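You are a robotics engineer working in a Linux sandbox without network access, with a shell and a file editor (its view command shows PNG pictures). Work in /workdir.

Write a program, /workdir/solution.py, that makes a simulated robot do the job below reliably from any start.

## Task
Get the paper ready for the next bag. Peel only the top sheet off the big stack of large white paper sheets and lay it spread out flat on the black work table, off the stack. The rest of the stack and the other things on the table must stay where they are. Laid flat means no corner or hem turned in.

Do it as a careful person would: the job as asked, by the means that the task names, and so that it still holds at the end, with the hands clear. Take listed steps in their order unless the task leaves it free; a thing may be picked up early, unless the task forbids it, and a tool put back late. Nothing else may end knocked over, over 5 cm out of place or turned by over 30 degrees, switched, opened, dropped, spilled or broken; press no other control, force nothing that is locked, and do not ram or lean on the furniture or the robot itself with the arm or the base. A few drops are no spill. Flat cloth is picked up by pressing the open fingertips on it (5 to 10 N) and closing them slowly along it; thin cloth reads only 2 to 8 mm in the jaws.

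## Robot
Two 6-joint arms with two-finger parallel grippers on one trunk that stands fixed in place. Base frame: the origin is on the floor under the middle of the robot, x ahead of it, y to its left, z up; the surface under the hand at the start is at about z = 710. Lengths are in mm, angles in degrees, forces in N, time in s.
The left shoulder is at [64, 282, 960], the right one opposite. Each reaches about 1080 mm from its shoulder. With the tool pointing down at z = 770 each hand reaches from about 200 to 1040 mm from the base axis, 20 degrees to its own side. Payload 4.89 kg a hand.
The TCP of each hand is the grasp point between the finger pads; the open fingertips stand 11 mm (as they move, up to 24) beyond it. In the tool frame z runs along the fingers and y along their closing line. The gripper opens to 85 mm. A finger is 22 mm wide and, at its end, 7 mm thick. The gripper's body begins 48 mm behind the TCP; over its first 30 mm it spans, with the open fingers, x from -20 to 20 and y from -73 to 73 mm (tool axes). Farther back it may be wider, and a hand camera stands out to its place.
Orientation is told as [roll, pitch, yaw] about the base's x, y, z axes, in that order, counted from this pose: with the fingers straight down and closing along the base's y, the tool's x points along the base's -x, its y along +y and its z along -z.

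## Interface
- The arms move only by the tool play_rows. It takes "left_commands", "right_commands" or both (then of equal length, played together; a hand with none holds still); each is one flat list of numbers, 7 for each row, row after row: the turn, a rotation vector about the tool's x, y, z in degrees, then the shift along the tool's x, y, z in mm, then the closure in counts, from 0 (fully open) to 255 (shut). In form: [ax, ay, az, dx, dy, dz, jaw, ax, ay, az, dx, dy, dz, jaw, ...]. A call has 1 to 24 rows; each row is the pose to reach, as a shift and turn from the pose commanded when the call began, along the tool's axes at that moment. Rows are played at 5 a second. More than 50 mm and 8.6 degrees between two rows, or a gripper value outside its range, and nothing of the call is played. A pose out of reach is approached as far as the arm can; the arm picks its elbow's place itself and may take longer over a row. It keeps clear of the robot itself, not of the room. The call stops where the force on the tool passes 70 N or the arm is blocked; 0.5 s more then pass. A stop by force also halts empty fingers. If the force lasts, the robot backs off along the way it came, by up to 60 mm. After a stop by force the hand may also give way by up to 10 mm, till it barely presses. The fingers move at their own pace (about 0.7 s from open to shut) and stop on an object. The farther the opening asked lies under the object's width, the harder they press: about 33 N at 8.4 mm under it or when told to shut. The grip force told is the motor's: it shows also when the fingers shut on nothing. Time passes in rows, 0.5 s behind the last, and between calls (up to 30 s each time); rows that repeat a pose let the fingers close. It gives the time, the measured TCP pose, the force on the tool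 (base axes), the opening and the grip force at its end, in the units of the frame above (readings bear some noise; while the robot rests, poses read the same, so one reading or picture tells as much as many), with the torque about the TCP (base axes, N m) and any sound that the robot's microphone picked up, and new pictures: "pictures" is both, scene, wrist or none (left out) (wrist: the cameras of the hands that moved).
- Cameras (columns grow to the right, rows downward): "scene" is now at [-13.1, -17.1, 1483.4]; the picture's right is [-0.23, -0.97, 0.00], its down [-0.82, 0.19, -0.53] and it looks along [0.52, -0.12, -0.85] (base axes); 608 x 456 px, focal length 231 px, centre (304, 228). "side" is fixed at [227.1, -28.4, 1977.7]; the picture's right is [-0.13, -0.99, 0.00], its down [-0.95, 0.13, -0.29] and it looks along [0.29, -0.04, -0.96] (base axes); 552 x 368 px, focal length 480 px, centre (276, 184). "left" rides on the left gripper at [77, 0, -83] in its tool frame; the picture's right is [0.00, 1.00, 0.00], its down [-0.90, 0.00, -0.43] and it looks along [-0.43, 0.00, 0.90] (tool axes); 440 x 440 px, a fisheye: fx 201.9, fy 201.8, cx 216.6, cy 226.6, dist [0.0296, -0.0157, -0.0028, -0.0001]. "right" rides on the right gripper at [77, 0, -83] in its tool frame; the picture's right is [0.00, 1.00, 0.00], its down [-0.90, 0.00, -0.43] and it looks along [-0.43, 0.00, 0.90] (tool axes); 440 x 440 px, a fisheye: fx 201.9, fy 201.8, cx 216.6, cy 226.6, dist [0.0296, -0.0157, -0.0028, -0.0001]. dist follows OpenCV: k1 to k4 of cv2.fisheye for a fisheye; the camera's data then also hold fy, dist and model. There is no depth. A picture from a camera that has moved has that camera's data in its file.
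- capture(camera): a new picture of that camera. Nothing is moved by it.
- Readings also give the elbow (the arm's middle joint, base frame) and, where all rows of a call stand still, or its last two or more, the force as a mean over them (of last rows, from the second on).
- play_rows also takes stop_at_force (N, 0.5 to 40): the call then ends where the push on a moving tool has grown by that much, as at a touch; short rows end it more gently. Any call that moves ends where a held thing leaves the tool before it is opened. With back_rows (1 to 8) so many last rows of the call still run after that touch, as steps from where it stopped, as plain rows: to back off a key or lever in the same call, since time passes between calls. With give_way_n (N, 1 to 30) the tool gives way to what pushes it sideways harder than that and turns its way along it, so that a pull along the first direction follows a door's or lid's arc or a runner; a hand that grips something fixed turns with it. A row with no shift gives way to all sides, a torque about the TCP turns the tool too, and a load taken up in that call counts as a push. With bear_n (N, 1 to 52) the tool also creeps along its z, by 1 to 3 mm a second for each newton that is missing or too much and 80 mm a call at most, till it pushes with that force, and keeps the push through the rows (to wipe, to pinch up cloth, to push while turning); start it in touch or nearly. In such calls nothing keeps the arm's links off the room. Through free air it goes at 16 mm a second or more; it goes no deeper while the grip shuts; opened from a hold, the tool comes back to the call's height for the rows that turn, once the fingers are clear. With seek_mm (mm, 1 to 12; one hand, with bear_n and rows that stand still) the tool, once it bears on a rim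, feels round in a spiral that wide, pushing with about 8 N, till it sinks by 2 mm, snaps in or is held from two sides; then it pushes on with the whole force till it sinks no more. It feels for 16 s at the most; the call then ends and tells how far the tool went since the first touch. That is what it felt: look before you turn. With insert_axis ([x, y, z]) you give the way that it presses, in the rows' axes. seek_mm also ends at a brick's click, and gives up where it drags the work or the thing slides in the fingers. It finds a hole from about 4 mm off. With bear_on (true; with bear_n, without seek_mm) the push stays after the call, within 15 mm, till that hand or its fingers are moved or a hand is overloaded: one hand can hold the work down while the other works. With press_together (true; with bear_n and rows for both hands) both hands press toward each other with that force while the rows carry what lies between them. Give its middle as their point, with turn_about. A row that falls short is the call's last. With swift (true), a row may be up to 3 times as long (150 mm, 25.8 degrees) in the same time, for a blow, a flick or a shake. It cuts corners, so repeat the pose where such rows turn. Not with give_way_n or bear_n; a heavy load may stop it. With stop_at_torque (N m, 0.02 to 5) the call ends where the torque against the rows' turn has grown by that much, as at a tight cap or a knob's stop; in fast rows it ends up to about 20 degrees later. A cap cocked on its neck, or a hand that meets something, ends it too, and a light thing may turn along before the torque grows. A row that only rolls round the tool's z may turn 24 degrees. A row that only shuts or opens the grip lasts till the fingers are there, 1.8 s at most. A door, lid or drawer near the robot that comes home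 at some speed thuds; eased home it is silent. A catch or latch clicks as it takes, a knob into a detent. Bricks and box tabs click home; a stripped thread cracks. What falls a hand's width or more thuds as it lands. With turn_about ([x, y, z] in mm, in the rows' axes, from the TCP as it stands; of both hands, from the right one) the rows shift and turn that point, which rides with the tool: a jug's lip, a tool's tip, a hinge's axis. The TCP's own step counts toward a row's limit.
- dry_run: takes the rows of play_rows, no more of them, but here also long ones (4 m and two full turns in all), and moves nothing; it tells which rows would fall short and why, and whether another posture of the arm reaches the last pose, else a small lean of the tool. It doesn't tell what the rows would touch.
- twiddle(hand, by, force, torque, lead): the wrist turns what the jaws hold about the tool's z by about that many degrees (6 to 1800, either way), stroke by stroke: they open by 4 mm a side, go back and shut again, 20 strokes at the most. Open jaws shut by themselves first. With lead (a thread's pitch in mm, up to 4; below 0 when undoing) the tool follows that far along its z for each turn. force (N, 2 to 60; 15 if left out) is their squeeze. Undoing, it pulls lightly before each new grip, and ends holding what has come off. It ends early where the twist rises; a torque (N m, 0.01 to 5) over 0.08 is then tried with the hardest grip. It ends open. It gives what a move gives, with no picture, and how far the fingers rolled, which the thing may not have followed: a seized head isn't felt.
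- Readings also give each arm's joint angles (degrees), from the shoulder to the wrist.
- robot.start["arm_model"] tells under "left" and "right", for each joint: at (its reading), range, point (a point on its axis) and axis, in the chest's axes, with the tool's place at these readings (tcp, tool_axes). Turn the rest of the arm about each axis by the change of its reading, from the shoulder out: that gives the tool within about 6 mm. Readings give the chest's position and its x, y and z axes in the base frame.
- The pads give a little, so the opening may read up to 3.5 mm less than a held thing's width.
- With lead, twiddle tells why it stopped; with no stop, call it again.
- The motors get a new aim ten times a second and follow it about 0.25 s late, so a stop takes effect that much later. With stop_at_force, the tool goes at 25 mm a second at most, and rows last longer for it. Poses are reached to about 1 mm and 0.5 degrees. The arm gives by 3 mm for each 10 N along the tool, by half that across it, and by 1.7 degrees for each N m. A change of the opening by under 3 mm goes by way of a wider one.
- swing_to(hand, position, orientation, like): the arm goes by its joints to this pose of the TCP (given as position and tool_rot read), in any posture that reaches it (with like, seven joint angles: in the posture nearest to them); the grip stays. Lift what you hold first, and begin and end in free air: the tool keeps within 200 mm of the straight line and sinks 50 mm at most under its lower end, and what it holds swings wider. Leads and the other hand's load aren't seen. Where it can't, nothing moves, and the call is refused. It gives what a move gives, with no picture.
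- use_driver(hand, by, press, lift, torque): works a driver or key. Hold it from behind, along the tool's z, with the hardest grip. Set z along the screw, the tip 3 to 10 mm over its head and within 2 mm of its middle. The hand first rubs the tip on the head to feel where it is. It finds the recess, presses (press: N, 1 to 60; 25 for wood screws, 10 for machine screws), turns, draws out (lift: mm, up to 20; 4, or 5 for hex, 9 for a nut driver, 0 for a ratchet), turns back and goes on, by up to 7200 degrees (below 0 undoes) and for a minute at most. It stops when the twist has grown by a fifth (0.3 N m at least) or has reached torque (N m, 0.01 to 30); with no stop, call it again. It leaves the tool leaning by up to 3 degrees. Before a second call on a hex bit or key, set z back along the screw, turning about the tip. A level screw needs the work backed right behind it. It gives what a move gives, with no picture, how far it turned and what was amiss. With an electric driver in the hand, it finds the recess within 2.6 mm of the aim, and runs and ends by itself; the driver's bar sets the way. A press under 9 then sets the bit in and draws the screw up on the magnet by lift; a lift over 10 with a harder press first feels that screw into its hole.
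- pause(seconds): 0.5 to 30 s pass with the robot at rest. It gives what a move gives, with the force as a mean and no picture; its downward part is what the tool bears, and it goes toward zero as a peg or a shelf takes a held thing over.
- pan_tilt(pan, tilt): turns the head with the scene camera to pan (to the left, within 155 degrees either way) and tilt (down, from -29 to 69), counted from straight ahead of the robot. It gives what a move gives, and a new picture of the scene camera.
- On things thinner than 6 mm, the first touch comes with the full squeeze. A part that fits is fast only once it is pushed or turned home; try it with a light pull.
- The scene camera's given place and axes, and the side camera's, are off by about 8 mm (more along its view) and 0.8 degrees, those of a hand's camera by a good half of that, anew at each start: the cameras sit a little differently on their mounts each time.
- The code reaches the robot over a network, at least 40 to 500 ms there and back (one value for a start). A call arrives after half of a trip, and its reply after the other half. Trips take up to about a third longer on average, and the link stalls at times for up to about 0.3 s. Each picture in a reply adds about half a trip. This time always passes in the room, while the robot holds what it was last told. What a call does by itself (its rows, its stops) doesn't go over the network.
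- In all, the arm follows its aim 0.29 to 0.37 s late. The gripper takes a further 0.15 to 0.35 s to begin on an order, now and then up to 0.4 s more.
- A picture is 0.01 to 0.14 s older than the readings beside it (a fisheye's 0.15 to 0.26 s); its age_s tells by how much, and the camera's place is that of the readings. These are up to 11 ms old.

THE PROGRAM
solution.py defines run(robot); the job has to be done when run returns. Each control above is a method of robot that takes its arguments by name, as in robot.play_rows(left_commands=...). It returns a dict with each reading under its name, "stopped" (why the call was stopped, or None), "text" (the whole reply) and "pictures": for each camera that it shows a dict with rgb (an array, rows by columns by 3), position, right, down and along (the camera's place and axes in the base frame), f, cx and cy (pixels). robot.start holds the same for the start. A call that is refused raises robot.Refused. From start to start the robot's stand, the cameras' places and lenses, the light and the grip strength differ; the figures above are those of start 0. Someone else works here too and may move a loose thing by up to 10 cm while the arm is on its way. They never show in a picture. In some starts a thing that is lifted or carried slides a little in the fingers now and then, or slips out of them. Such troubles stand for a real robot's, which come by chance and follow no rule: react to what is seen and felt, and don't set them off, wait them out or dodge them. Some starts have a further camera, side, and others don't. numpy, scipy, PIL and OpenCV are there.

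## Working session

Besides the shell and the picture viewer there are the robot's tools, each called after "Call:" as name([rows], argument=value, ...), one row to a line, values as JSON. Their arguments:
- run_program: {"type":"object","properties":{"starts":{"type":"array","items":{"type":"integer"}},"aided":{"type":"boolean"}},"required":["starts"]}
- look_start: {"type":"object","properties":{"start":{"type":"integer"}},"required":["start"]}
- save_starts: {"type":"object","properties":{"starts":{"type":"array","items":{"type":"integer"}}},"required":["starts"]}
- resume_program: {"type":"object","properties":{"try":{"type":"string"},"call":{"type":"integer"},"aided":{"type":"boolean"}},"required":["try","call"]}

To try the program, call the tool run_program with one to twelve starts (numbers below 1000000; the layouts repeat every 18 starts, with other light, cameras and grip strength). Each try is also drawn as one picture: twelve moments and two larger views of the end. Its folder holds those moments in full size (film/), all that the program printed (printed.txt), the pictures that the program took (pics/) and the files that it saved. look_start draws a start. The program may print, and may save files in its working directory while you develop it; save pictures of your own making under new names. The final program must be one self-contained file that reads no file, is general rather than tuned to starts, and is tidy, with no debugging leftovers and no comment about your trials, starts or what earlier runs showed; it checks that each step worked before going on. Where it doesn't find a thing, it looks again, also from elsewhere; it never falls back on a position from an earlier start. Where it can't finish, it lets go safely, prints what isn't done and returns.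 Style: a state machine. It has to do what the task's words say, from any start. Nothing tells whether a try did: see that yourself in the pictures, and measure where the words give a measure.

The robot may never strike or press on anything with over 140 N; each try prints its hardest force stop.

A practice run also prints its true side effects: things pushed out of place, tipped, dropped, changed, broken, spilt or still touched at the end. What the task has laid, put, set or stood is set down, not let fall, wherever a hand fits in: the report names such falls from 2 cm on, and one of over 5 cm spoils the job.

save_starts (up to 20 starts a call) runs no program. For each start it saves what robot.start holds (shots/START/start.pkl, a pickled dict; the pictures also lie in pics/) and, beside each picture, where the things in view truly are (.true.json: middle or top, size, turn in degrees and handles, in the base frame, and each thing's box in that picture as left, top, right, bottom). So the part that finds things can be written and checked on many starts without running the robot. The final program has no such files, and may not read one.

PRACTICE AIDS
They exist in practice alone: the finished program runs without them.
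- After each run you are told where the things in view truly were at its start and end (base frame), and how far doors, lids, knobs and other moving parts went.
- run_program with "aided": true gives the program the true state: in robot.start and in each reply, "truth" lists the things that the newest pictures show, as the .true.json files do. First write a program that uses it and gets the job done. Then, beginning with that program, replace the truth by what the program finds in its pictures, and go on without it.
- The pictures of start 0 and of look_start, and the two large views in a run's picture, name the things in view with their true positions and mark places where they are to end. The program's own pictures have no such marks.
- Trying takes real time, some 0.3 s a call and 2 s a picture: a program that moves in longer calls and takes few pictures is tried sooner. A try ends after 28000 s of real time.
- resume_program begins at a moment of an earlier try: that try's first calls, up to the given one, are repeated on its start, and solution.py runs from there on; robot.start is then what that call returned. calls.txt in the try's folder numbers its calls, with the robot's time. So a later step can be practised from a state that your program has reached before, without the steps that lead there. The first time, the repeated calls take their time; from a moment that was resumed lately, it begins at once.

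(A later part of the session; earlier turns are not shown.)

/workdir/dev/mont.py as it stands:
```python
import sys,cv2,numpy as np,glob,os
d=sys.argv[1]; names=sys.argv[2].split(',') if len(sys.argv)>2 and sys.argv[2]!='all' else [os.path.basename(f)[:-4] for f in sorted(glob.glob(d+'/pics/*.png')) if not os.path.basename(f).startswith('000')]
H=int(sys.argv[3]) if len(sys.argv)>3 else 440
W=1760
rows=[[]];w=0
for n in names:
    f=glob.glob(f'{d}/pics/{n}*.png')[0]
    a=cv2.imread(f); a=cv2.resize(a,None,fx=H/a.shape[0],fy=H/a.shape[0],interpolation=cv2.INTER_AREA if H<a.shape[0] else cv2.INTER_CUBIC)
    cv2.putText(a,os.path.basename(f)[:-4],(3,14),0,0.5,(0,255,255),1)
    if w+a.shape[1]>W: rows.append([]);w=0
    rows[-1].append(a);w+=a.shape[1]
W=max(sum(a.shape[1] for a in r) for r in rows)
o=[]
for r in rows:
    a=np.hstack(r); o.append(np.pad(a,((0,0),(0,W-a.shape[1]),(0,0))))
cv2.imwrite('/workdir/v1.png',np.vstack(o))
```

Call:
run_program(starts=[1,2,3,4,5,6,7,8], aided=true)

```text
start 1: the program ran to its end; ended at 48 s after 26 calls; force stops 0; side effects: none; picture: runs/005_start1/film.png
truly, at the start (base frame, mm): paper sheet middle [898.0, 158.0, 747.0]; black work table top [659.0, -200.0, 710.0], turned -90.0 degrees; unfinished paper bag middle [648.0, -335.0, 712.0]; clear plastic wrap middle [792.0, 161.0, 707.0]; yellow card former middle [648.0, -207.0, 711.0], turned 0.0 degrees; wad of paper middle [897.0, 157.0, 743.0], turned -85.0 degrees; wad of paper middle [891.0, 163.0, 737.0], turned -84.0 degrees; wad of paper middle [894.0, 157.0, 730.0], turned -85.0 degrees; wad of paper middle [889.0, 162.0, 723.0], turned -84.0 degrees; paper bag middle [822.0, -598.0, 790.0]; wrapped wad of paper middle [891.0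, 144.0, 714.0], turned -85.0 degrees; clear paste tub middle [934.0, -288.0, 745.0], turned -88.0 degrees; paper bag middle [878.0, -607.0, 786.0], turned 83.0 degrees; paper bag middle [867.0, -605.0, 769.0], turned 81.0 degrees; paper bag middle [858.0, -628.0, 793.0]; paper bag middle [875.0, -613.0, 780.0], turned 84.0 degrees
truly, at the end (base frame, mm): paper sheet middle [465.0, 129.0, 710.0]; black work table top [659.0, -200.0, 710.0], turned -90.0 degrees; unfinished paper bag middle [648.0, -335.0, 712.0]; yellow card former middle [648.0, -207.0, 711.0], turned 0.0 degrees; paper bag middle [822.0, -598.0, 790.0]; clear paste tub middle [934.0, -288.0, 745.0], turned -88.0 degrees; paper bag middle [878.0, -607.0, 786.0], turned 83.0 degrees; paper bag middle [867.0, -605.0, 769.0], turned 81.0 degrees; paper bag middle [858.0, -628.0, 793.0]; paper bag middle [879.0, -612.0, 774.0], turned 83.0 degrees; paper bag middle [870.0, -617.0, 758.0], turned 82.0 degrees; paper bag middle [864.0, -627.0, 746.0], turned 86.0 degrees; paper bag middle [862.0, -630.0, 741.0], turned 85.0 degrees; paper bag middle [860.0, -629.0, 735.0], turned 84.0 degrees; bamboo paste brush middle [568.0, -635.0, 715.0], turned 88.0 degrees; paper bag middle [858.0, -632.0, 730.0], turned 84.0 degrees
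8.0, 802.0], [558.0, -49.0, 711.0]] 810.0
drag2 t 36.1 stop None
    left [461.0, 336.4, 774.8] [-58.0, -0.1, 0.3] F [-0.8, -0.5, 0.1] w 1.7 25.0
     ["left joints allow a turn about the tool's z of: [120.0, -220.0]"]
     SHEET [479.0, 126.0, 722.0] [[654.0, -85.0, 711.0], [599.0, 374.0, 738.0], [317.0, 325.0, 808.0], [359.0, -123.0, 710.0]] 808.0
down t 38.6 stop None
    left [462.0, 347.8, 743.8] [-59.7, -0.1, -0.2] F [-0.6, -0.2, -0.4] w 1.7 25.0
     ["left joints allow a turn about the tool's z of: [110.0, -230.0]"]
     SHEET [465.0, 129.0, 714.0] [[619.0, -101.0, 711.0], [610.0, 363.0, 735.0], [313.0, 355.0, 750.0], [321.0, -107.0, 710.0]] 750.0
open t 39.8 stop None
    left [461.6, 347.1, 742.8] [-60.2, 0.0, -0.2] F [0.5, 0.1, 0.3] w 13.7 0.0
     ["left joints allow a turn about the tool's z of: [110.0, -230.0]"]
     SHEET [465.0, 128.0, 713.0] [[618.0, -103.0, 711.0], [610.0, 362.0, 736.0], [312.0, 357.0, 735.0], [320.0, -108.0, 710.0]] 742.0
out t 41.9 stop None
    left [461.0, 401.3, 742.9] [-60.2, 0.0, -0.2] F [0.3, -0.5, 0.0] w 13.7 0.0
     ["left joints allow a turn about the tool's z of: [110.0, -230.0]"]
     SHEET [465.0, 129.0, 710.0] [[618.0, -102.0, 711.0], [610.0, 365.0, 710.0], [312.0, 360.0, 710.0], [320.0, -108.0, 710.0]] 711.0
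up t 43.3 stop None
    left [459.7, 401.1, 879.8] [-49.7, 0.2, 0.1] F [0.1, 0.5, 0.7] w 85.3 0.1
     ["left joints allow a turn about the tool's z of: [120.0, -220.0]"]
     SHEET [465.0, 129.0, 710.0] [[618.0, -102.0, 711.0], [610.0, 365.0, 710.0], [312.0, 360.0, 710.0], [320.0, -108.0, 710.0]] 711.0
tableview t 46.2 stop None
    left [568.0, 127.4, 1026.2] [-0.3, 0.1, 0.1] F [-0.7, 0.1, -0.2] w 85.3 0.1
     ["left joints allow a turn about the tool's z of: [190.0, -150.0]"]
     SHEET [465.0, 129.0, 710.0] [[618.0, -102.0, 711.0], [610.0, 365.0, 710.0], [312.0, 360.0, 710.0], [320.0, -108.0, 710.0]] 711.0
   TRUTH [('paper sheet', [465.0, 129.0, 710.0]), ('yellow card former', [648.0, -207.0, 711.0]), ('clear paste tub', [934.0, -288.0, 745.0])]
overview t 48.3 stop None
    left [634.0, 200.7, 1163.1] [-0.1, -10.2, 0.0] F [-0.4, -0.6, 1.2] w 85.3 0.0
     ["left joints allow a turn about the tool's z of: [180.0, -160.0]"]
     SHEET [465.0, 129.0, 710.0] [[618.0, -102.0, 711.0], [610.0, 365.0, 710.0], [312.0, 360.0, 710.0], [320.0, -108.0, 710.0]] 711.0
   TRUTH [('paper sheet', [465.0, 129.0, 710.0]), ('yellow card former', [648.0, -207.0, 711.0]), ('clear paste tub', [934.0, -288.0, 745.0])]

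start 2: the program ran to its end; ended at 50 s after 26 calls; force stops 0; side effects: none; picture: runs/005_start2/film.png
truly, at the start (base frame, mm): paper sheet middle [848.0, 208.0, 747.0]; black work table top [609.0, -150.0, 710.0], turned -90.0 degrees; unfinished paper bag middle [598.0, -285.0, 712.0]; clear plastic wrap middle [742.0, 211.0, 707.0]; yellow card former middle [598.0, -158.0, 711.0], turned 0.0 degrees; wad of paper middle [847.0, 207.0, 743.0], turned -85.0 degrees; wad of paper middle [841.0, 213.0, 737.0], turned -84.0 degrees; paper bag middle [772.0, -548.0, 790.0]; wad of paper middle [844.0, 207.0, 730.0], turned -85.0 degrees; wad of paper middle [839.0, 212.0, 723.0], turned -84.0 degrees; clear paste tub middle [884.0, -238.0, 745.0], turned -88.0 degrees; wrapped wad of paper middle [842.0, 194.0, 714.0], turned -85.0 degrees; paper bag middle [828.0, -557.0, 786.0], turned 83.0 degrees; paper bag middle [817.0, -555.0, 769.0], turned 81.0 degrees; paper bag middle [808.0, -578.0, 793.0]; paper bag middle [825.0, -563.0, 780.0], turned 84.0 degrees
truly, at the end (base frame, mm): paper sheet middle [415.0, 179.0, 710.0]; black work table top [609.0, -150.0, 710.0], turned -90.0 degrees; unfinished paper bag middle [598.0, -285.0, 712.0]; yellow card former middle [598.0, -158.0, 711.0], turned 0.0 degrees; paper bag middle [772.0, -548.0, 790.0]; clear paste tub middle [884.0, -238.0, 745.0], turned -88.0 degrees; paper bag middle [828.0, -557.0, 786.0], turned 83.0 degrees; paper bag middle [817.0, -555.0, 769.0], turned 81.0 degrees; paper bag middle [808.0, -578.0, 793.0]; paper bag middle [829.0, -562.0, 774.0], turned 83.0 degrees
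 F [-0.5, 0.2, 0.0] w 1.4 23.3
     ["left joints allow a turn about the tool's z of: [110.0, -230.0]"]
     SHEET [440.0, 181.0, 723.0] [[632.0, -14.0, 711.0], [536.0, 438.0, 735.0], [269.0, 365.0, 819.0], [341.0, -78.0, 710.0]] 819.0
down t 38.6 stop None
    left [412.5, 397.8, 743.2] [-59.7, 0.2, -0.2] F [-0.2, -0.2, 1.2] w 1.4 22.9
     ["left joints allow a turn about the tool's z of: [110.0, -240.0]"]
     SHEET [415.0, 179.0, 714.0] [[568.0, -52.0, 711.0], [560.0, 413.0, 733.0], [263.0, 405.0, 749.0], [271.0, -57.0, 710.0]] 749.0
open t 40.0 stop None
    left [411.4, 396.9, 743.4] [-60.3, -0.2, -0.2] F [-0.1, -0.1, -0.1] w 13.4 0.1
     ["left joints allow a turn about the tool's z of: [110.0, -240.0]"]
     SHEET [415.0, 179.0, 713.0] [[568.0, -52.0, 711.0], [559.0, 413.0, 737.0], [261.0, 407.0, 735.0], [271.0, -58.0, 710.0]] 742.0
out t 42.1 stop None
    left [410.5, 452.7, 742.5] [-59.9, 0.0, 0.3] F [1.0, 0.4, -0.5] w 13.4 0.0
     ["left joints allow a turn about the tool's z of: [100.0, -240.0]"]
     SHEET [415.0, 179.0, 710.0] [[568.0, -52.0, 711.0], [559.0, 416.0, 710.0], [261.0, 410.0, 710.0], [271.0, -58.0, 710.0]] 711.0
up t 44.2 stop None
    left [413.5, 448.2, 877.4] [-50.0, -0.1, -0.2] F [-0.6, 0.1, -0.3] w 85.4 0.0
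     ["left joints allow a turn about the tool's z of: [110.0, -230.0]"]
     SHEET [415.0, 179.0, 710.0] [[568.0, -52.0, 711.0], [559.0, 416.0, 710.0], [261.0, 410.0, 710.0], [271.0, -58.0, 710.0]] 711.0
tableview t 47.2 stop None
    left [519.0, 179.9, 1027.1] [-0.1, 0.1, 0.0] F [-0.8, -0.5, -0.7] w 85.4 0.1
     ["left joints allow a turn about the tool's z of: [180.0, -160.0]"]
     SHEET [415.0, 179.0, 710.0] [[568.0, -52.0, 711.0], [559.0, 416.0, 710.0], [261.0, 410.0, 710.0], [271.0, -58.0, 710.0]] 711.0
   TRUTH [('paper sheet', [415.0, 179.0, 710.0]), ('yellow card former', [598.0, -158.0, 711.0]), ('clear paste tub', [884.0, -238.0, 745.0]), ('wad of paper', [841.0, 213.0, 737.0]), ('wad of paper', [847.0, 207.0, 743.0]), ('wad of paper', [844.0, 207.0, 730.0])]
overview t 49.4 stop None
    left [628.3, 202.5, 1163.3] [-0.1, -9.8, 0.0] F [0.6, -0.5, -0.6] w 85.4 0.0
     ["left joints allow a turn about the tool's z of: [180.0, -160.0]"]
     SHEET [415.0, 179.0, 710.0] [[568.0, -52.0, 711.0], [559.0, 416.0, 710.0], [261.0, 410.0, 710.0], [271.0, -58.0, 710.0]] 711.0
   TRUTH [('paper sheet', [415.0, 179.0, 710.0]), ('yellow card former', [598.0, -158.0, 711.0]), ('clear paste tub', [884.0, -238.0, 745.0])]

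start 3: the program ran to its end; ended at 51 s after 26 calls; force stops 0; side effects: none; picture: runs/005_start3/film.png
truly, at the start (base frame, mm): paper sheet middle [848.0, 258.0, 747.0]; black work table top [609.0, -100.0, 710.0], turned -90.0 degrees; unfinished paper bag middle [598.0, -235.0, 712.0]; clear plastic wrap middle [742.0, 261.0, 707.0]; wad of paper middle [841.0, 263.0, 737.0], turned -84.0 degrees; wad of paper middle [847.0, 257.0, 743.0], turned -85.0 degrees; wad of paper middle [844.0, 257.0, 730.0], turned -85.0 degrees; wad of paper middle [839.0, 262.0, 723.0], turned -84.0 degrees; yellow card former middle [598.0, -108.0, 711.0], turned 0.0 degrees; paper bag middle [772.0, -498.0, 790.0]; wrapped wad of paper middle [842.0, 244.0, 714.0], turned -85.0 degrees; bamboo paste brush middle [518.0, -535.0, 715.0], turned 88.0 degrees; paper bag middle [828.0, -507.0, 786.0], turned 83.0 degrees; paper bag middle [817.0, -505.0, 769.0], turned 81.0 degrees; paper bag middle [808.0, -528.0, 793.0]; paper bag middle [829.0, -512.0, 774.0], turned 83.0 degrees
truly, at the end (base frame, mm): paper sheet middle [415.0, 231.0, 710.0]; black work table top [609.0, -100.0, 710.0], turned -90.0 degrees; unfinished paper bag middle [598.0, -235.0, 712.0]; yellow card former middle [598.0, -108.0, 711.0], turned 0.0 degrees; paper bag middle [772.0, -498.0, 790.0]; bamboo paste brush middle [518.0, -535.0, 715.0], turned 88.0 degrees; paper bag middle [828.0, -507.0, 786.0], turned 83.0 degrees; paper bag middle [817.0, -505.0, 769.0], turned 81.0 degrees; paper bag middle [808.0, -528.0, 793.0]; paper bag middle [829.0, -512.0, 774.0], turned 83.0 degrees; clear paste tub middle [884.0, -188.0, 745.0], turned -88.0 degrees; paper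 bag middle [814.0, -527.0, 746.0], turned 86.0 degrees; paper bag middle [812.0, -530.0, 741.0], turned 85.0 degrees; paper bag middle [810.0, -529.0, 735.0], turned 84.0 degrees; paper bag middle [808.0, -532.0, 730.0], turned 84.0 degrees; paper bag middle [810.0, -544.0, 724.0], turned 87.0 degrees
.0, 524.0, 799.0], [475.0, 496.0, 803.0], [508.0, 49.0, 711.0]] 810.0
drag2 t 37.5 stop None
    left [411.8, 436.0, 774.1] [-57.7, -0.1, 0.0] F [0.2, 0.4, 0.1] w 1.1 43.5
     ["left joints allow a turn about the tool's z of: [100.0, -240.0]"]
     SHEET [434.0, 226.0, 724.0] [[615.0, 20.0, 711.0], [544.0, 480.0, 726.0], [272.0, 420.0, 820.0], [321.0, -26.0, 710.0]] 820.0
down t 40.1 stop None
    left [411.5, 447.0, 743.6] [-60.1, 0.0, -0.1] F [-0.2, 0.5, 0.2] w 1.1 43.6
     ["left joints allow a turn about the tool's z of: [100.0, -240.0]"]
     SHEET [415.0, 230.0, 714.0] [[568.0, -1.0, 711.0], [559.0, 464.0, 731.0], [263.0, 455.0, 752.0], [270.0, -6.0, 710.0]] 752.0
open t 41.5 stop None
    left [411.5, 447.0, 743.6] [-60.1, 0.0, -0.1] F [-0.4, 0.8, 0.6] w 13.2 0.0
     ["left joints allow a turn about the tool's z of: [100.0, -240.0]"]
     SHEET [415.0, 230.0, 713.0] [[567.0, -1.0, 711.0], [561.0, 464.0, 736.0], [263.0, 459.0, 736.0], [270.0, -5.0, 710.0]] 743.0
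out t 43.6 stop None
    left [411.3, 502.0, 742.4] [-60.1, 0.0, -0.1] F [-0.2, -0.5, 0.2] w 13.2 0.0
     ["left joints allow a turn about the tool's z of: [100.0, -240.0]"]
     SHEET [415.0, 231.0, 710.0] [[567.0, -1.0, 711.0], [561.0, 467.0, 710.0], [263.0, 463.0, 710.0], [269.0, -5.0, 710.0]] 711.0
up t 45.2 stop None
    left [411.7, 501.9, 880.4] [-49.8, 0.0, 0.6] F [-0.7, -0.1, 0.4] w 85.1 0.1
     ["left joints allow a turn about the tool's z of: [110.0, -240.0]"]
     SHEET [415.0, 231.0, 710.0] [[567.0, -1.0, 711.0], [561.0, 467.0, 710.0], [263.0, 463.0, 710.0], [269.0, -5.0, 710.0]] 711.0
tableview t 48.2 stop None
    left [516.8, 227.3, 1027.9] [-0.2, 0.0, -0.2] F [0.2, 0.0, -0.2] w 85.1 0.1
     ["left joints allow a turn about the tool's z of: [180.0, -160.0]"]
     SHEET [415.0, 231.0, 710.0] [[567.0, -1.0, 711.0], [561.0, 467.0, 710.0], [263.0, 463.0, 710.0], [269.0, -5.0, 710.0]] 711.0
   TRUTH [('paper sheet', [415.0, 231.0, 710.0]), ('yellow card former', [598.0, -108.0, 711.0]), ('clear paste tub', [884.0, -188.0, 745.0])]
overview t 50.5 stop None
    left [630.2, 199.7, 1160.7] [0.2, -9.8, -0.2] F [-0.1, 0.9, -0.5] w 85.1 0.0
     ["left joints allow a turn about the tool's z of: [180.0, -160.0]"]
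     SHEET [415.0, 231.0, 710.0] [[567.0, -1.0, 711.0], [561.0, 467.0, 710.0], [263.0, 463.0, 710.0], [269.0, -5.0, 710.0]] 711.0
   TRUTH [('paper sheet', [415.0, 231.0, 710.0]), ('yellow card former', [598.0, -108.0, 711.0]), ('clear paste tub', [884.0, -188.0, 745.0])]

start 4: the program ran to its end; ended at 52 s after 26 calls; force stops 0; side effects: none; picture: runs/005_start4/film.png
truly, at the start (base frame, mm): paper sheet middle [898.0, 158.0, 747.0]; black work table top [659.0, -200.0, 710.0], turned -90.0 degrees; clear plastic wrap middle [792.0, 161.0, 707.0]; unfinished paper bag middle [648.0, -335.0, 712.0]; wad of paper middle [891.0, 163.0, 737.0], turned -84.0 degrees; paper bag middle [822.0, -598.0, 790.0]; wad of paper middle [897.0, 157.0, 743.0], turned -85.0 degrees; wad of paper middle [894.0, 157.0, 730.0], turned -85.0 degrees; wad of paper middle [889.0, 162.0, 723.0], turned -84.0 degrees; wrapped wad of paper middle [892.0, 144.0, 714.0], turned -85.0 degrees; paper bag middle [878.0, -607.0, 786.0], turned 83.0 degrees; paper bag middle [858.0, -628.0, 793.0]; paper bag middle [867.0, -605.0, 769.0], turned 81.0 degrees; paper bag middle [875.0, -613.0, 780.0], turned 84.0 degrees; yellow card former middle [648.0, -208.0, 711.0], turned 0.0 degrees; paper bag middle [879.0, -612.0, 774.0], turned 83.0 degrees
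truly, at the end (base frame, mm): paper sheet middle [464.0, 129.0, 710.0]; black work table top [659.0, -200.0, 710.0], turned -90.0 degrees; unfinished paper bag middle [648.0, -335.0, 712.0]; paper bag middle [822.0, -598.0, 790.0]; paper bag middle [878.0, -607.0, 786.0], turned 83.0 degrees; paper bag middle [858.0, -628.0, 793.0]; paper bag middle [867.0, -605.0, 769.0], turned 81.0 degrees; yellow card former middle [648.0, -208.0, 711.0], turned 0.0 degrees; paper bag middle [879.0, -612.0, 774.0], turned 83.0 degrees; paper bag middle [865.0, -615.0, 763.0], turned 83.0 degrees; paper bag middle [870.0, -617.0, 758.0], turned 82.0 degrees; clear paste tub middle [934.0, -288.0, 745.0], turned -88.0 degrees; paper bag middle [864.0, -627.0, 746.0], turned 86.0 degrees; paper bag middle [862.0, -630.0, 741.0], turned 85.0 degrees; paper bag middle [860.0, -629.0, 735.0], turned 84.0 degrees; paper bag middle [858.0, -632.0, 730.0], turned 84.0 degrees
 395.0, 804.0], [564.0, -52.0, 711.0]] 811.0
drag2 t 38.4 stop None
    left [460.0, 336.9, 774.5] [-58.1, 0.1, 0.0] F [0.3, 0.6, 0.0] w 1.3 22.8
     ["left joints allow a turn about the tool's z of: [120.0, -230.0]"]
     SHEET [485.0, 129.0, 724.0] [[671.0, -72.0, 711.0], [587.0, 386.0, 726.0], [323.0, 316.0, 828.0], [378.0, -126.0, 710.0]] 828.0
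down t 41.0 stop None
    left [461.8, 346.0, 743.6] [-60.2, -0.3, -0.1] F [-0.8, -0.1, 0.5] w 1.3 22.8
     ["left joints allow a turn about the tool's z of: [110.0, -230.0]"]
     SHEET [464.0, 128.0, 714.0] [[616.0, -103.0, 711.0], [610.0, 361.0, 738.0], [312.0, 355.0, 746.0], [318.0, -107.0, 710.0]] 748.0
open t 42.3 stop None
    left [462.1, 347.0, 742.7] [-60.0, 0.2, -0.1] F [0.3, -0.2, 0.6] w 13.5 0.0
     ["left joints allow a turn about the tool's z of: [120.0, -230.0]"]
     SHEET [464.0, 128.0, 713.0] [[616.0, -103.0, 711.0], [610.0, 362.0, 736.0], [312.0, 358.0, 735.0], [318.0, -107.0, 710.0]] 742.0
out t 44.4 stop None
    left [461.2, 401.6, 743.4] [-60.1, 0.2, -0.1] F [0.2, -0.8, 0.0] w 13.5 0.0
     ["left joints allow a turn about the tool's z of: [110.0, -230.0]"]
     SHEET [464.0, 129.0, 710.0] [[616.0, -103.0, 711.0], [610.0, 365.0, 710.0], [312.0, 361.0, 710.0], [318.0, -107.0, 710.0]] 711.0
up t 45.9 stop None
    left [460.4, 402.0, 880.1] [-49.7, -0.2, 0.5] F [-0.1, 0.0, -0.3] w 84.9 0.0
     ["left joints allow a turn about the tool's z of: [120.0, -220.0]"]
     SHEET [464.0, 129.0, 710.0] [[616.0, -103.0, 711.0], [610.0, 365.0, 710.0], [312.0, 361.0, 710.0], [318.0, -107.0, 710.0]] 711.0
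tableview t 49.0 stop None
    left [568.5, 128.2, 1028.1] [-0.3, 0.0, 0.0] F [0.1, -0.1, -0.3] w 84.9 0.1
     ["left joints allow a turn about the tool's z of: [190.0, -150.0]"]
     SHEET [464.0, 129.0, 710.0] [[616.0, -103.0, 711.0], [610.0, 365.0, 710.0], [312.0, 361.0, 710.0], [318.0, -107.0, 710.0]] 711.0
   TRUTH [('paper sheet', [464.0, 129.0, 710.0]), ('yellow card former', [648.0, -208.0, 711.0]), ('clear paste tub', [934.0, -288.0, 745.0])]
overview t 51.3 stop None
    left [629.1, 201.0, 1161.7] [0.5, -9.9, -0.2] F [0.3, 0.3, 0.6] w 84.9 0.1
     ["left joints allow a turn about the tool's z of: [180.0, -160.0]"]
     SHEET [464.0, 129.0, 710.0] [[616.0, -103.0, 711.0], [610.0, 365.0, 710.0], [312.0, 361.0, 710.0], [318.0, -107.0, 710.0]] 711.0
   TRUTH [('paper sheet', [464.0, 129.0, 710.0]), ('yellow card former', [648.0, -208.0, 711.0]), ('clear paste tub', [934.0, -288.0, 745.0])]

start 5: the program ran to its end; ended at 51 s after 26 calls; force stops 0; side effects: none; picture: runs/005_start5/film.png
truly, at the start (base frame, mm): paper sheet middle [848.0, 208.0, 747.0]; black work table top [609.0, -150.0, 710.0], turned -90.0 degrees; wad of paper middle [847.0, 207.0, 743.0], turned -85.0 degrees; wad of paper middle [841.0, 213.0, 737.0], turned -84.0 degrees; clear plastic wrap middle [742.0, 211.0, 707.0]; wad of paper middle [844.0, 207.0, 730.0], turned -85.0 degrees; wad of paper middle [839.0, 212.0, 723.0], turned -84.0 degrees; wrapped wad of paper middle [842.0, 194.0, 714.0], turned -85.0 degrees; unfinished paper bag middle [598.0, -285.0, 712.0]; paper bag middle [772.0, -548.0, 790.0]; clear paste tub middle [884.0, -238.0, 745.0], turned -88.0 degrees; yellow card former middle [598.0, -158.0, 711.0], turned 0.0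 degrees; paper bag middle [828.0, -557.0, 786.0], turned 83.0 degrees; paper bag middle [817.0, -555.0, 769.0], turned 81.0 degrees; paper bag middle [808.0, -578.0, 793.0]; paper bag middle [820.0, -567.0, 758.0], turned 82.0 degrees
truly, at the end (base frame, mm): paper sheet middle [416.0, 180.0, 710.0]; black work table top [609.0, -150.0, 710.0], turned -90.0 degrees; unfinished paper bag middle [598.0, -285.0, 712.0]; paper bag middle [772.0, -548.0, 790.0]; clear paste tub middle [884.0, -238.0, 745.0], turned -88.0 degrees; yellow card former middle [598.0, -158.0, 711.0], turned 0.0 degrees; paper bag middle [828.0, -557.0, 786.0], turned 83.0 degrees; paper bag middle [817.0, -555.0, 769.0], turned 81.0 degrees; paper bag middle [808.0, -578.0, 793.0]; paper bag middle [829.0, -562.0, 774.0], turned 83.0 degrees; paper bag middle [820.0, -567.0, 758.0], turned 82.0 degrees; paper bag middle [814.0, -577.0, 746.0], turned 86.0 degrees; paper bag middle [812.0, -580.0, 741.0], turned 85.0 degrees; paper bag middle [810.0, -579.0, 735.0], turned 84.0 degrees; paper bag middle [808.0, -582.0, 730.0], turned 84.0 degrees; paper bag middle [803.0, -597.0, 718.0], turned 86.0 degrees
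03.0], [477.0, 453.0, 802.0], [503.0, 6.0, 711.0]] 811.0
drag2 t 37.8 stop None
    left [410.2, 385.8, 773.9] [-57.9, -0.2, 0.2] F [-0.8, 0.1, 0.3] w 1.7 33.5
     ["left joints allow a turn about the tool's z of: [110.0, -230.0]"]
     SHEET [446.0, 183.0, 723.0] [[644.0, -6.0, 711.0], [537.0, 440.0, 742.0], [274.0, 359.0, 826.0], [354.0, -78.0, 710.0]] 826.0
down t 40.4 stop None
    left [412.0, 397.7, 742.5] [-60.1, 0.4, 0.1] F [0.2, -0.2, -0.2] w 1.7 33.7
     ["left joints allow a turn about the tool's z of: [110.0, -240.0]"]
     SHEET [416.0, 180.0, 714.0] [[570.0, -50.0, 711.0], [559.0, 415.0, 732.0], [262.0, 405.0, 751.0], [272.0, -57.0, 710.0]] 751.0
open t 41.8 stop None
    left [411.8, 396.9, 742.4] [-60.2, -0.1, -0.4] F [0.5, -0.3, -0.6] w 13.5 0.2
     ["left joints allow a turn about the tool's z of: [110.0, -240.0]"]
     SHEET [416.0, 179.0, 713.0] [[569.0, -51.0, 711.0], [559.0, 414.0, 736.0], [262.0, 408.0, 734.0], [272.0, -57.0, 710.0]] 742.0
out t 44.0 stop None
    left [412.1, 451.3, 746.7] [-59.7, -0.3, 0.2] F [0.3, 0.0, 0.4] w 13.5 0.0
     ["left joints allow a turn about the tool's z of: [100.0, -240.0]"]
     SHEET [416.0, 180.0, 710.0] [[569.0, -51.0, 711.0], [560.0, 417.0, 710.0], [262.0, 411.0, 710.0], [272.0, -57.0, 710.0]] 713.0
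up t 45.5 stop None
    left [410.8, 455.0, 878.6] [-50.1, 0.0, 0.1] F [-0.2, 0.0, -0.3] w 85.0 0.1
     ["left joints allow a turn about the tool's z of: [110.0, -230.0]"]
     SHEET [416.0, 180.0, 710.0] [[569.0, -51.0, 711.0], [560.0, 417.0, 710.0], [262.0, 411.0, 710.0], [272.0, -57.0, 710.0]] 713.0
tableview t 48.5 stop None
    left [518.3, 173.3, 1025.6] [0.0, 0.2, -0.4] F [-0.4, -0.8, 1.2] w 85.0 0.0
     ["left joints allow a turn about the tool's z of: [180.0, -160.0]"]
     SHEET [416.0, 180.0, 710.0] [[569.0, -51.0, 711.0], [560.0, 417.0, 710.0], [262.0, 411.0, 710.0], [272.0, -57.0, 710.0]] 713.0
   TRUTH [('paper sheet', [416.0, 180.0, 710.0]), ('clear paste tub', [884.0, -238.0, 745.0]), ('yellow card former', [598.0, -158.0, 711.0])]
overview t 50.9 stop None
    left [633.6, 202.9, 1160.7] [-0.1, -10.1, 0.3] F [0.7, 0.7, -0.3] w 85.0 0.1
     ["left joints allow a turn about the tool's z of: [180.0, -160.0]"]
     SHEET [416.0, 180.0, 710.0] [[569.0, -51.0, 711.0], [560.0, 417.0, 710.0], [262.0, 411.0, 710.0], [272.0, -57.0, 710.0]] 713.0
   TRUTH [('paper sheet', [416.0, 180.0, 710.0]), ('clear paste tub', [884.0, -238.0, 745.0]), ('yellow card former', [598.0, -158.0, 711.0])]

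start 6: the program ran to its end; ended at 55 s after 26 calls; force stops 0; side effects: none; picture: runs/005_start6/film.png
truly, at the start (base frame, mm): paper sheet middle [848.0, 258.0, 747.0]; black work table top [609.0, -100.0, 710.0], turned -90.0 degrees; unfinished paper bag middle [598.0, -235.0, 712.0]; clear plastic wrap middle [742.0, 261.0, 707.0]; clear paste tub middle [884.0, -188.0, 745.0], turned -88.0 degrees; yellow card former middle [598.0, -108.0, 711.0], turned 0.0 degrees; paper bag middle [772.0, -498.0, 790.0]; wad of paper middle [847.0, 257.0, 743.0], turned -85.0 degrees; wad of paper middle [841.0, 263.0, 737.0], turned -84.0 degrees; wad of paper middle [844.0, 257.0, 730.0], turned -85.0 degrees; wad of paper middle [839.0, 262.0, 723.0], turned -84.0 degrees; wrapped wad of paper middle [842.0, 244.0, 714.0], turned -85.0 degrees; paper bag middle [828.0, -507.0, 786.0], turned 83.0 degrees; paper bag middle [817.0, -505.0, 769.0], turned 81.0 degrees; paper bag middle [825.0, -513.0, 780.0], turned 84.0 degrees; paper bag middle [808.0, -528.0, 793.0]
truly, at the end (base frame, mm): paper sheet middle [418.0, 229.0, 710.0]; black work table top [609.0, -100.0, 710.0], turned -90.0 degrees; unfinished paper bag middle [598.0, -235.0, 712.0]; clear paste tub middle [884.0, -188.0, 745.0], turned -88.0 degrees; yellow card former middle [598.0, -108.0, 711.0], turned 0.0 degrees; paper bag middle [772.0, -498.0, 790.0]; paper bag middle [828.0, -507.0, 786.0], turned 83.0 degrees; paper bag middle [817.0, -505.0, 769.0], turned 81.0 degrees; paper bag middle [808.0, -528.0, 793.0]; paper bag middle [829.0, -512.0, 774.0], turned 83.0 degrees; paper bag middle [814.0, -527.0, 746.0], turned 86.0 degrees; paper bag middle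 [821.0, -529.0, 752.0], turned 86.0 degrees; paper bag middle [812.0, -530.0, 741.0], turned 85.0 degrees; paper bag middle [810.0, -529.0, 735.0], turned 84.0 degrees; paper bag middle [808.0, -532.0, 730.0], turned 84.0 degrees; paper bag middle [810.0, -544.0, 724.0], turned 87.0 degrees
, [772.0, 527.0, 802.0], [477.0, 497.0, 805.0], [513.0, 51.0, 711.0]] 812.0
drag2 t 40.1 stop None
    left [412.1, 436.0, 775.0] [-57.5, -0.1, 0.1] F [0.6, -0.1, 0.1] w 1.5 23.9
     ["left joints allow a turn about the tool's z of: [100.0, -240.0]"]
     SHEET [441.0, 231.0, 723.0] [[632.0, 34.0, 711.0], [539.0, 489.0, 734.0], [272.0, 416.0, 819.0], [340.0, -26.0, 710.0]] 819.0
down t 42.9 stop None
    left [411.6, 446.6, 742.6] [-60.3, 0.1, 0.1] F [0.8, 0.3, 0.9] w 1.5 23.8
     ["left joints allow a turn about the tool's z of: [100.0, -240.0]"]
     SHEET [418.0, 229.0, 714.0] [[575.0, 0.0, 711.0], [560.0, 465.0, 733.0], [263.0, 452.0, 749.0], [277.0, -10.0, 710.0]] 749.0
open t 44.5 stop None
    left [410.7, 447.4, 742.9] [-60.3, 0.1, 0.1] F [0.3, 0.5, 0.5] w 13.5 0.0
     ["left joints allow a turn about the tool's z of: [100.0, -240.0]"]
     SHEET [418.0, 229.0, 713.0] [[575.0, 0.0, 711.0], [559.0, 465.0, 737.0], [262.0, 455.0, 733.0], [277.0, -10.0, 710.0]] 741.0
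out t 46.8 stop None
    left [412.8, 502.6, 742.9] [-59.8, -0.1, -0.4] F [-0.3, 0.7, -0.3] w 13.5 0.1
     ["left joints allow a turn about the tool's z of: [100.0, -240.0]"]
     SHEET [418.0, 229.0, 710.0] [[575.0, 0.0, 711.0], [559.0, 468.0, 710.0], [262.0, 458.0, 710.0], [277.0, -10.0, 710.0]] 711.0
up t 49.1 stop None
    left [410.7, 501.2, 878.8] [-50.0, -0.1, 0.2] F [0.2, 0.5, 0.3] w 84.7 0.0
     ["left joints allow a turn about the tool's z of: [110.0, -240.0]"]
     SHEET [418.0, 229.0, 710.0] [[575.0, 0.0, 711.0], [559.0, 468.0, 710.0], [262.0, 458.0, 710.0], [277.0, -10.0, 710.0]] 711.0
tableview t 52.2 stop None
    left [518.6, 227.0, 1028.8] [0.3, 0.0, 0.0] F [0.2, 0.0, 0.1] w 84.7 0.0
     ["left joints allow a turn about the tool's z of: [180.0, -160.0]"]
     SHEET [418.0, 229.0, 710.0] [[575.0, 0.0, 711.0], [559.0, 468.0, 710.0], [262.0, 458.0, 710.0], [277.0, -10.0, 710.0]] 711.0
   TRUTH [('paper sheet', [418.0, 229.0, 710.0]), ('clear paste tub', [884.0, -188.0, 745.0]), ('yellow card former', [598.0, -108.0, 711.0])]
overview t 54.9 stop None
    left [632.1, 201.6, 1161.3] [-0.2, -9.8, 0.0] F [-0.1, -0.5, 0.7] w 84.7 0.0
     ["left joints allow a turn about the tool's z of: [180.0, -160.0]"]
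     SHEET [418.0, 229.0, 710.0] [[575.0, 0.0, 711.0], [559.0, 468.0, 710.0], [262.0, 458.0, 710.0], [277.0, -10.0, 710.0]] 711.0
   TRUTH [('paper sheet', [418.0, 229.0, 710.0]), ('clear paste tub', [884.0, -188.0, 745.0]), ('yellow card former', [598.0, -108.0, 711.0])]

start 7: the program ran to its end; ended at 51 s after 26 calls; force stops 0; side effects: none; picture: runs/005_start7/film.png
truly, at the start (base frame, mm): paper sheet middle [898.0, 158.0, 747.0]; black work table top [659.0, -200.0, 710.0], turned -90.0 degrees; unfinished paper bag middle [648.0, -335.0, 712.0]; yellow card former middle [648.0, -207.0, 711.0], turned 0.0 degrees; paper bag middle [822.0, -598.0, 790.0]; clear paste tub middle [934.0, -288.0, 745.0], turned -88.0 degrees; paper bag middle [878.0, -607.0, 786.0], turned 83.0 degrees; paper bag middle [867.0, -605.0, 769.0], turned 81.0 degrees; paper bag middle [875.0, -613.0, 780.0], turned 84.0 degrees; paper bag middle [858.0, -628.0, 793.0]; paper bag middle [879.0, -612.0, 774.0], turned 83.0 degrees; paper bag middle [865.0, -615.0, 763.0], turned 83.0 degrees; paper bag middle [870.0, -617.0, 758.0], turned 82.0 degrees; paper bag middle [864.0, -627.0, 746.0], turned 86.0 degrees; paper bag middle [871.0, -629.0, 752.0], turned 86.0 degrees; paper bag middle [862.0, -630.0, 741.0], turned 85.0 degrees
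truly, at the end (base frame, mm): paper sheet middle [464.0, 128.0, 710.0]; black work table top [659.0, -200.0, 710.0], turned -90.0 degrees; unfinished paper bag middle [648.0, -335.0, 712.0]; yellow card former middle [648.0, -207.0, 711.0], turned 0.0 degrees; paper bag middle [822.0, -598.0, 790.0]; clear paste tub middle [934.0, -288.0, 745.0], turned -88.0 degrees; paper bag middle [878.0, -607.0, 786.0], turned 83.0 degrees; paper bag middle [867.0, -605.0, 769.0], turned 81.0 degrees; paper bag middle [858.0, -628.0, 793.0]; paper bag middle [879.0, -612.0, 774.0], turned 83.0 degrees; paper bag middle [870.0, -617.0, 758.0], turned 82.0 degrees; paper bag middle [864.0, -627.0, 746.0], turned 86.0 degrees; paper bag middle [862.0, -630.0, 741.0], turned 85.0 degrees; paper bag middle [860.0, -629.0, 735.0], turned 84.0 degrees; paper bag middle [858.0, -632.0, 730.0], turned 84.0 degrees; paper bag middle [860.0, -643.0, 724.0], turned 87.0 degrees
401.0, 801.0], [553.0, -46.0, 711.0]] 810.0
drag2 t 37.6 stop None
    left [462.3, 336.3, 775.6] [-58.1, 0.3, 0.2] F [0.0, 0.6, -0.1] w 1.5 31.4
     ["left joints allow a turn about the tool's z of: [120.0, -220.0]"]
     SHEET [479.0, 126.0, 723.0] [[652.0, -87.0, 711.0], [600.0, 374.0, 734.0], [318.0, 327.0, 809.0], [357.0, -123.0, 710.0]] 809.0
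down t 40.2 stop None
    left [461.5, 346.1, 743.1] [-59.7, -0.1, -0.3] F [0.2, 0.4, -0.5] w 1.5 32.0
     ["left joints allow a turn about the tool's z of: [110.0, -230.0]"]
     SHEET [464.0, 128.0, 714.0] [[616.0, -103.0, 711.0], [610.0, 361.0, 733.0], [313.0, 354.0, 750.0], [318.0, -108.0, 710.0]] 750.0
open t 41.6 stop None
    left [460.9, 347.3, 743.0] [-60.1, 0.0, 0.3] F [0.2, 0.9, -0.2] w 13.6 0.1
     ["left joints allow a turn about the tool's z of: [110.0, -230.0]"]
     SHEET [464.0, 128.0, 713.0] [[617.0, -103.0, 711.0], [609.0, 361.0, 736.0], [311.0, 357.0, 733.0], [319.0, -108.0, 710.0]] 741.0
out t 43.7 stop None
    left [461.1, 403.0, 743.3] [-60.1, 0.0, -0.1] F [0.6, -0.5, -0.6] w 13.6 0.1
     ["left joints allow a turn about the tool's z of: [110.0, -230.0]"]
     SHEET [464.0, 128.0, 710.0] [[616.0, -103.0, 711.0], [609.0, 365.0, 710.0], [311.0, 360.0, 710.0], [319.0, -108.0, 710.0]] 711.0
up t 45.3 stop None
    left [462.1, 400.5, 880.3] [-49.6, 0.0, 0.1] F [-0.8, 0.4, 0.4] w 85.2 0.0
     ["left joints allow a turn about the tool's z of: [120.0, -220.0]"]
     SHEET [464.0, 128.0, 710.0] [[616.0, -103.0, 711.0], [609.0, 365.0, 710.0], [311.0, 360.0, 710.0], [319.0, -108.0, 710.0]] 711.0
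tableview t 48.2 stop None
    left [567.7, 128.0, 1027.4] [-0.2, 0.0, -0.2] F [-0.1, 0.9, 0.7] w 85.2 0.0
     ["left joints allow a turn about the tool's z of: [190.0, -150.0]"]
     SHEET [464.0, 128.0, 710.0] [[616.0, -103.0, 711.0], [609.0, 365.0, 710.0], [311.0, 360.0, 710.0], [319.0, -108.0, 710.0]] 711.0
   TRUTH [('paper sheet', [464.0, 128.0, 710.0]), ('yellow card former', [648.0, -207.0, 711.0]), ('clear paste tub', [934.0, -288.0, 745.0])]
overview t 50.6 stop None
    left [632.0, 200.7, 1162.5] [-0.2, -10.0, -0.2] F [0.5, 0.0, -0.3] w 85.2 0.0
     ["left joints allow a turn about the tool's z of: [180.0, -160.0]"]
     SHEET [464.0, 128.0, 710.0] [[616.0, -103.0, 711.0], [609.0, 365.0, 710.0], [311.0, 360.0, 710.0], [319.0, -108.0, 710.0]] 711.0
   TRUTH [('paper sheet', [464.0, 128.0, 710.0]), ('yellow card former', [648.0, -207.0, 711.0]), ('clear paste tub', [934.0, -288.0, 745.0])]

start 8: the program ran to its end; ended at 55 s after 26 calls; force stops 0; side effects: none; picture: runs/005_start8/film.png
truly, at the start (base frame, mm): paper sheet middle [848.0, 208.0, 747.0]; black work table top [609.0, -150.0, 710.0], turned -90.0 degrees; unfinished paper bag middle [598.0, -285.0, 712.0]; paper bag middle [772.0, -548.0, 790.0]; clear plastic wrap middle [742.0, 211.0, 707.0]; paper bag middle [828.0, -557.0, 786.0], turned 83.0 degrees; paper bag middle [808.0, -578.0, 793.0]; paper bag middle [817.0, -555.0, 769.0], turned 81.0 degrees; paper bag middle [825.0, -563.0, 780.0], turned 84.0 degrees; paper bag middle [829.0, -562.0, 774.0], turned 83.0 degrees; wad of paper middle [847.0, 207.0, 743.0], turned -85.0 degrees; wad of paper middle [841.0, 213.0, 737.0], turned -84.0 degrees; paper bag middle [815.0, -565.0, 763.0],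 turned 83.0 degrees; wad of paper middle [844.0, 207.0, 730.0], turned -85.0 degrees; paper bag middle [820.0, -567.0, 758.0], turned 82.0 degrees; wad of paper middle [839.0, 212.0, 723.0], turned -84.0 degrees
truly, at the end (base frame, mm): paper sheet middle [414.0, 179.0, 710.0]; black work table top [609.0, -150.0, 710.0], turned -90.0 degrees; unfinished paper bag middle [598.0, -285.0, 712.0]; paper bag middle [772.0, -548.0, 790.0]; paper bag middle [828.0, -557.0, 786.0], turned 83.0 degrees; paper bag middle [808.0, -578.0, 793.0]; paper bag middle [817.0, -555.0, 769.0], turned 81.0 degrees; paper bag middle [829.0, -562.0, 774.0], turned 83.0 degrees; paper bag middle [820.0, -567.0, 758.0], turned 82.0 degrees; clear paste tub middle [884.0, -238.0, 745.0], turned -88.0 degrees; yellow card former middle [598.0, -157.0, 711.0], turned 0.0 degrees; paper bag middle [814.0, -577.0, 746.0], turned 86.0 degrees; paper bag middle [812.0, -580.0, 741.0], turned 85.0 degrees; paper bag middle [810.0, -579.0, 735.0], turned 84.0 degrees; paper bag middle [808.0, -582.0, 730.0], turned 84.0 degrees; paper bag middle [803.0, -597.0, 718.0], turned 86.0 degrees
03.0], [476.0, 449.0, 800.0], [504.0, 1.0, 711.0]] 810.0
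drag2 t 40.4 stop None
    left [412.4, 386.4, 775.3] [-58.0, 0.0, 0.2] F [0.3, 0.2, -0.2] w 1.4 33.7
     ["left joints allow a turn about the tool's z of: [110.0, -230.0]"]
     SHEET [441.0, 181.0, 724.0] [[631.0, -16.0, 711.0], [539.0, 439.0, 732.0], [273.0, 367.0, 821.0], [340.0, -76.0, 711.0]] 821.0
down t 43.2 stop None
    left [411.3, 397.0, 742.3] [-59.7, 0.0, 0.1] F [0.6, -0.3, -0.1] w 1.4 34.0
     ["left joints allow a turn about the tool's z of: [110.0, -240.0]"]
     SHEET [414.0, 179.0, 714.0] [[567.0, -52.0, 711.0], [559.0, 413.0, 732.0], [262.0, 405.0, 749.0], [269.0, -57.0, 710.0]] 749.0
open t 44.8 stop None
    left [411.3, 397.1, 743.3] [-60.1, 0.1, 0.1] F [1.0, 0.0, -0.1] w 13.6 0.1
     ["left joints allow a turn about the tool's z of: [110.0, -240.0]"]
     SHEET [414.0, 179.0, 713.0] [[567.0, -52.0, 711.0], [559.0, 413.0, 735.0], [261.0, 407.0, 737.0], [269.0, -57.0, 710.0]] 742.0
out t 47.1 stop None
    left [411.9, 452.0, 743.0] [-60.1, 0.1, -0.3] F [0.1, -0.3, 0.2] w 13.6 0.1
     ["left joints allow a turn about the tool's z of: [100.0, -240.0]"]
     SHEET [414.0, 179.0, 710.0] [[567.0, -52.0, 711.0], [559.0, 416.0, 710.0], [261.0, 411.0, 710.0], [269.0, -57.0, 710.0]] 711.0
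up t 48.8 stop None
    left [410.5, 451.6, 880.0] [-49.7, -0.1, 0.1] F [0.1, -0.4, -0.4] w 84.8 0.0
     ["left joints allow a turn about the tool's z of: [110.0, -230.0]"]
     SHEET [414.0, 179.0, 710.0] [[567.0, -52.0, 711.0], [559.0, 416.0, 710.0], [261.0, 411.0, 710.0], [269.0, -57.0, 710.0]] 711.0
tableview t 52.0 stop None
    left [518.5, 177.9, 1027.2] [-0.2, -0.2, 0.0] F [0.3, 0.1, -1.3] w 84.8 0.2
     ["left joints allow a turn about the tool's z of: [180.0, -160.0]"]
     SHEET [414.0, 179.0, 710.0] [[567.0, -52.0, 711.0], [559.0, 416.0, 710.0], [261.0, 411.0, 710.0], [269.0, -57.0, 710.0]] 711.0
   TRUTH [('paper sheet', [414.0, 179.0, 710.0]), ('clear paste tub', [884.0, -238.0, 745.0]), ('yellow card former', [598.0, -157.0, 711.0])]
overview t 54.7 stop None
    left [630.7, 200.6, 1162.0] [0.1, -9.6, -0.1] F [-0.3, -0.8, -1.0] w 84.8 0.1
     ["left joints allow a turn about the tool's z of: [180.0, -160.0]"]
     SHEET [414.0, 179.0, 710.0] [[567.0, -52.0, 711.0], [559.0, 416.0, 710.0], [261.0, 411.0, 710.0], [269.0, -57.0, 710.0]] 711.0
   TRUTH [('paper sheet', [414.0, 179.0, 710.0]), ('clear paste tub', [884.0, -238.0, 745.0]), ('yellow card former', [598.0, -157.0, 711.0])]
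```

```bash
cd /workdir; for i in 1 2 3 4 5 6 7 8; do f=runs/005_start$i/printed.txt; echo "$i $(grep -A1 -E '^(empty|close|drag1)' $f | grep -o 'w [0-9.]* [0-9.]*$' | tr '\n' ' ') $(grep TRUTH $f | head -3| grep -o "'paper sheet', [^)]*" | cut -c16- | tr '\n' ' ') $(grep -E 'stop [^N]' $f | cut -c1-8| tr '\n' ' ')"; done; python3 dev/mont.py runs/005_start5 all 400; cp v1.png v2.png; ls runs/005_start5/pics | grep png | tr '\n' ' '
```

```text
1 w 0.0 19.1 w 1.7 25.4 w 1.7 24.9  [898.0, 158.0, 747.0] [898.0, 158.0, 747.0] [893.0, 212.0, 746.0]  touch t  
2 w 0.0 17.8 w 1.4 23.5 w 1.4 23.1  [848.0, 208.0, 747.0] [848.0, 208.0, 747.0] [844.0, 263.0, 746.0]  touch t  
3 w 0.2 35.0 w 1.1 44.0 w 1.1 44.1  [848.0, 258.0, 747.0] [848.0, 258.0, 747.0] [843.0, 312.0, 746.0]  touch t  
4 w 0.1 18.7 w 1.3 22.8 w 1.3 22.5  [898.0, 158.0, 747.0] [898.0, 158.0, 747.0] [894.0, 212.0, 746.0]  touch t  
5 w 0.2 27.1 w 1.7 33.4 w 1.7 34.1  [848.0, 208.0, 747.0] [848.0, 208.0, 747.0] [843.0, 262.0, 746.0]  touch t  
6 w 0.0 17.6 w 1.5 23.6 w 1.5 23.8  [848.0, 258.0, 747.0] [848.0, 258.0, 747.0] [843.0, 313.0, 746.0]  touch t  
7 w 0.0 24.9 w 1.5 31.3 w 1.5 32.0  [898.0, 158.0, 747.0] [898.0, 158.0, 747.0] [893.0, 213.0, 746.0]  touch t  
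8 w 0.0 27.3 w 1.4 33.8 w 1.4 33.7  [848.0, 208.0, 747.0] [848.0, 208.0, 747.0] [843.0, 262.0, 746.0]  touch t  
000_left.png 000_right.png 000_scene.png 000_side.png 003_left.png 006_left.png 013_left.png 014_left.png 016_left.png 020_left.png 023_left.png 031_left.png 034_left.png 
```

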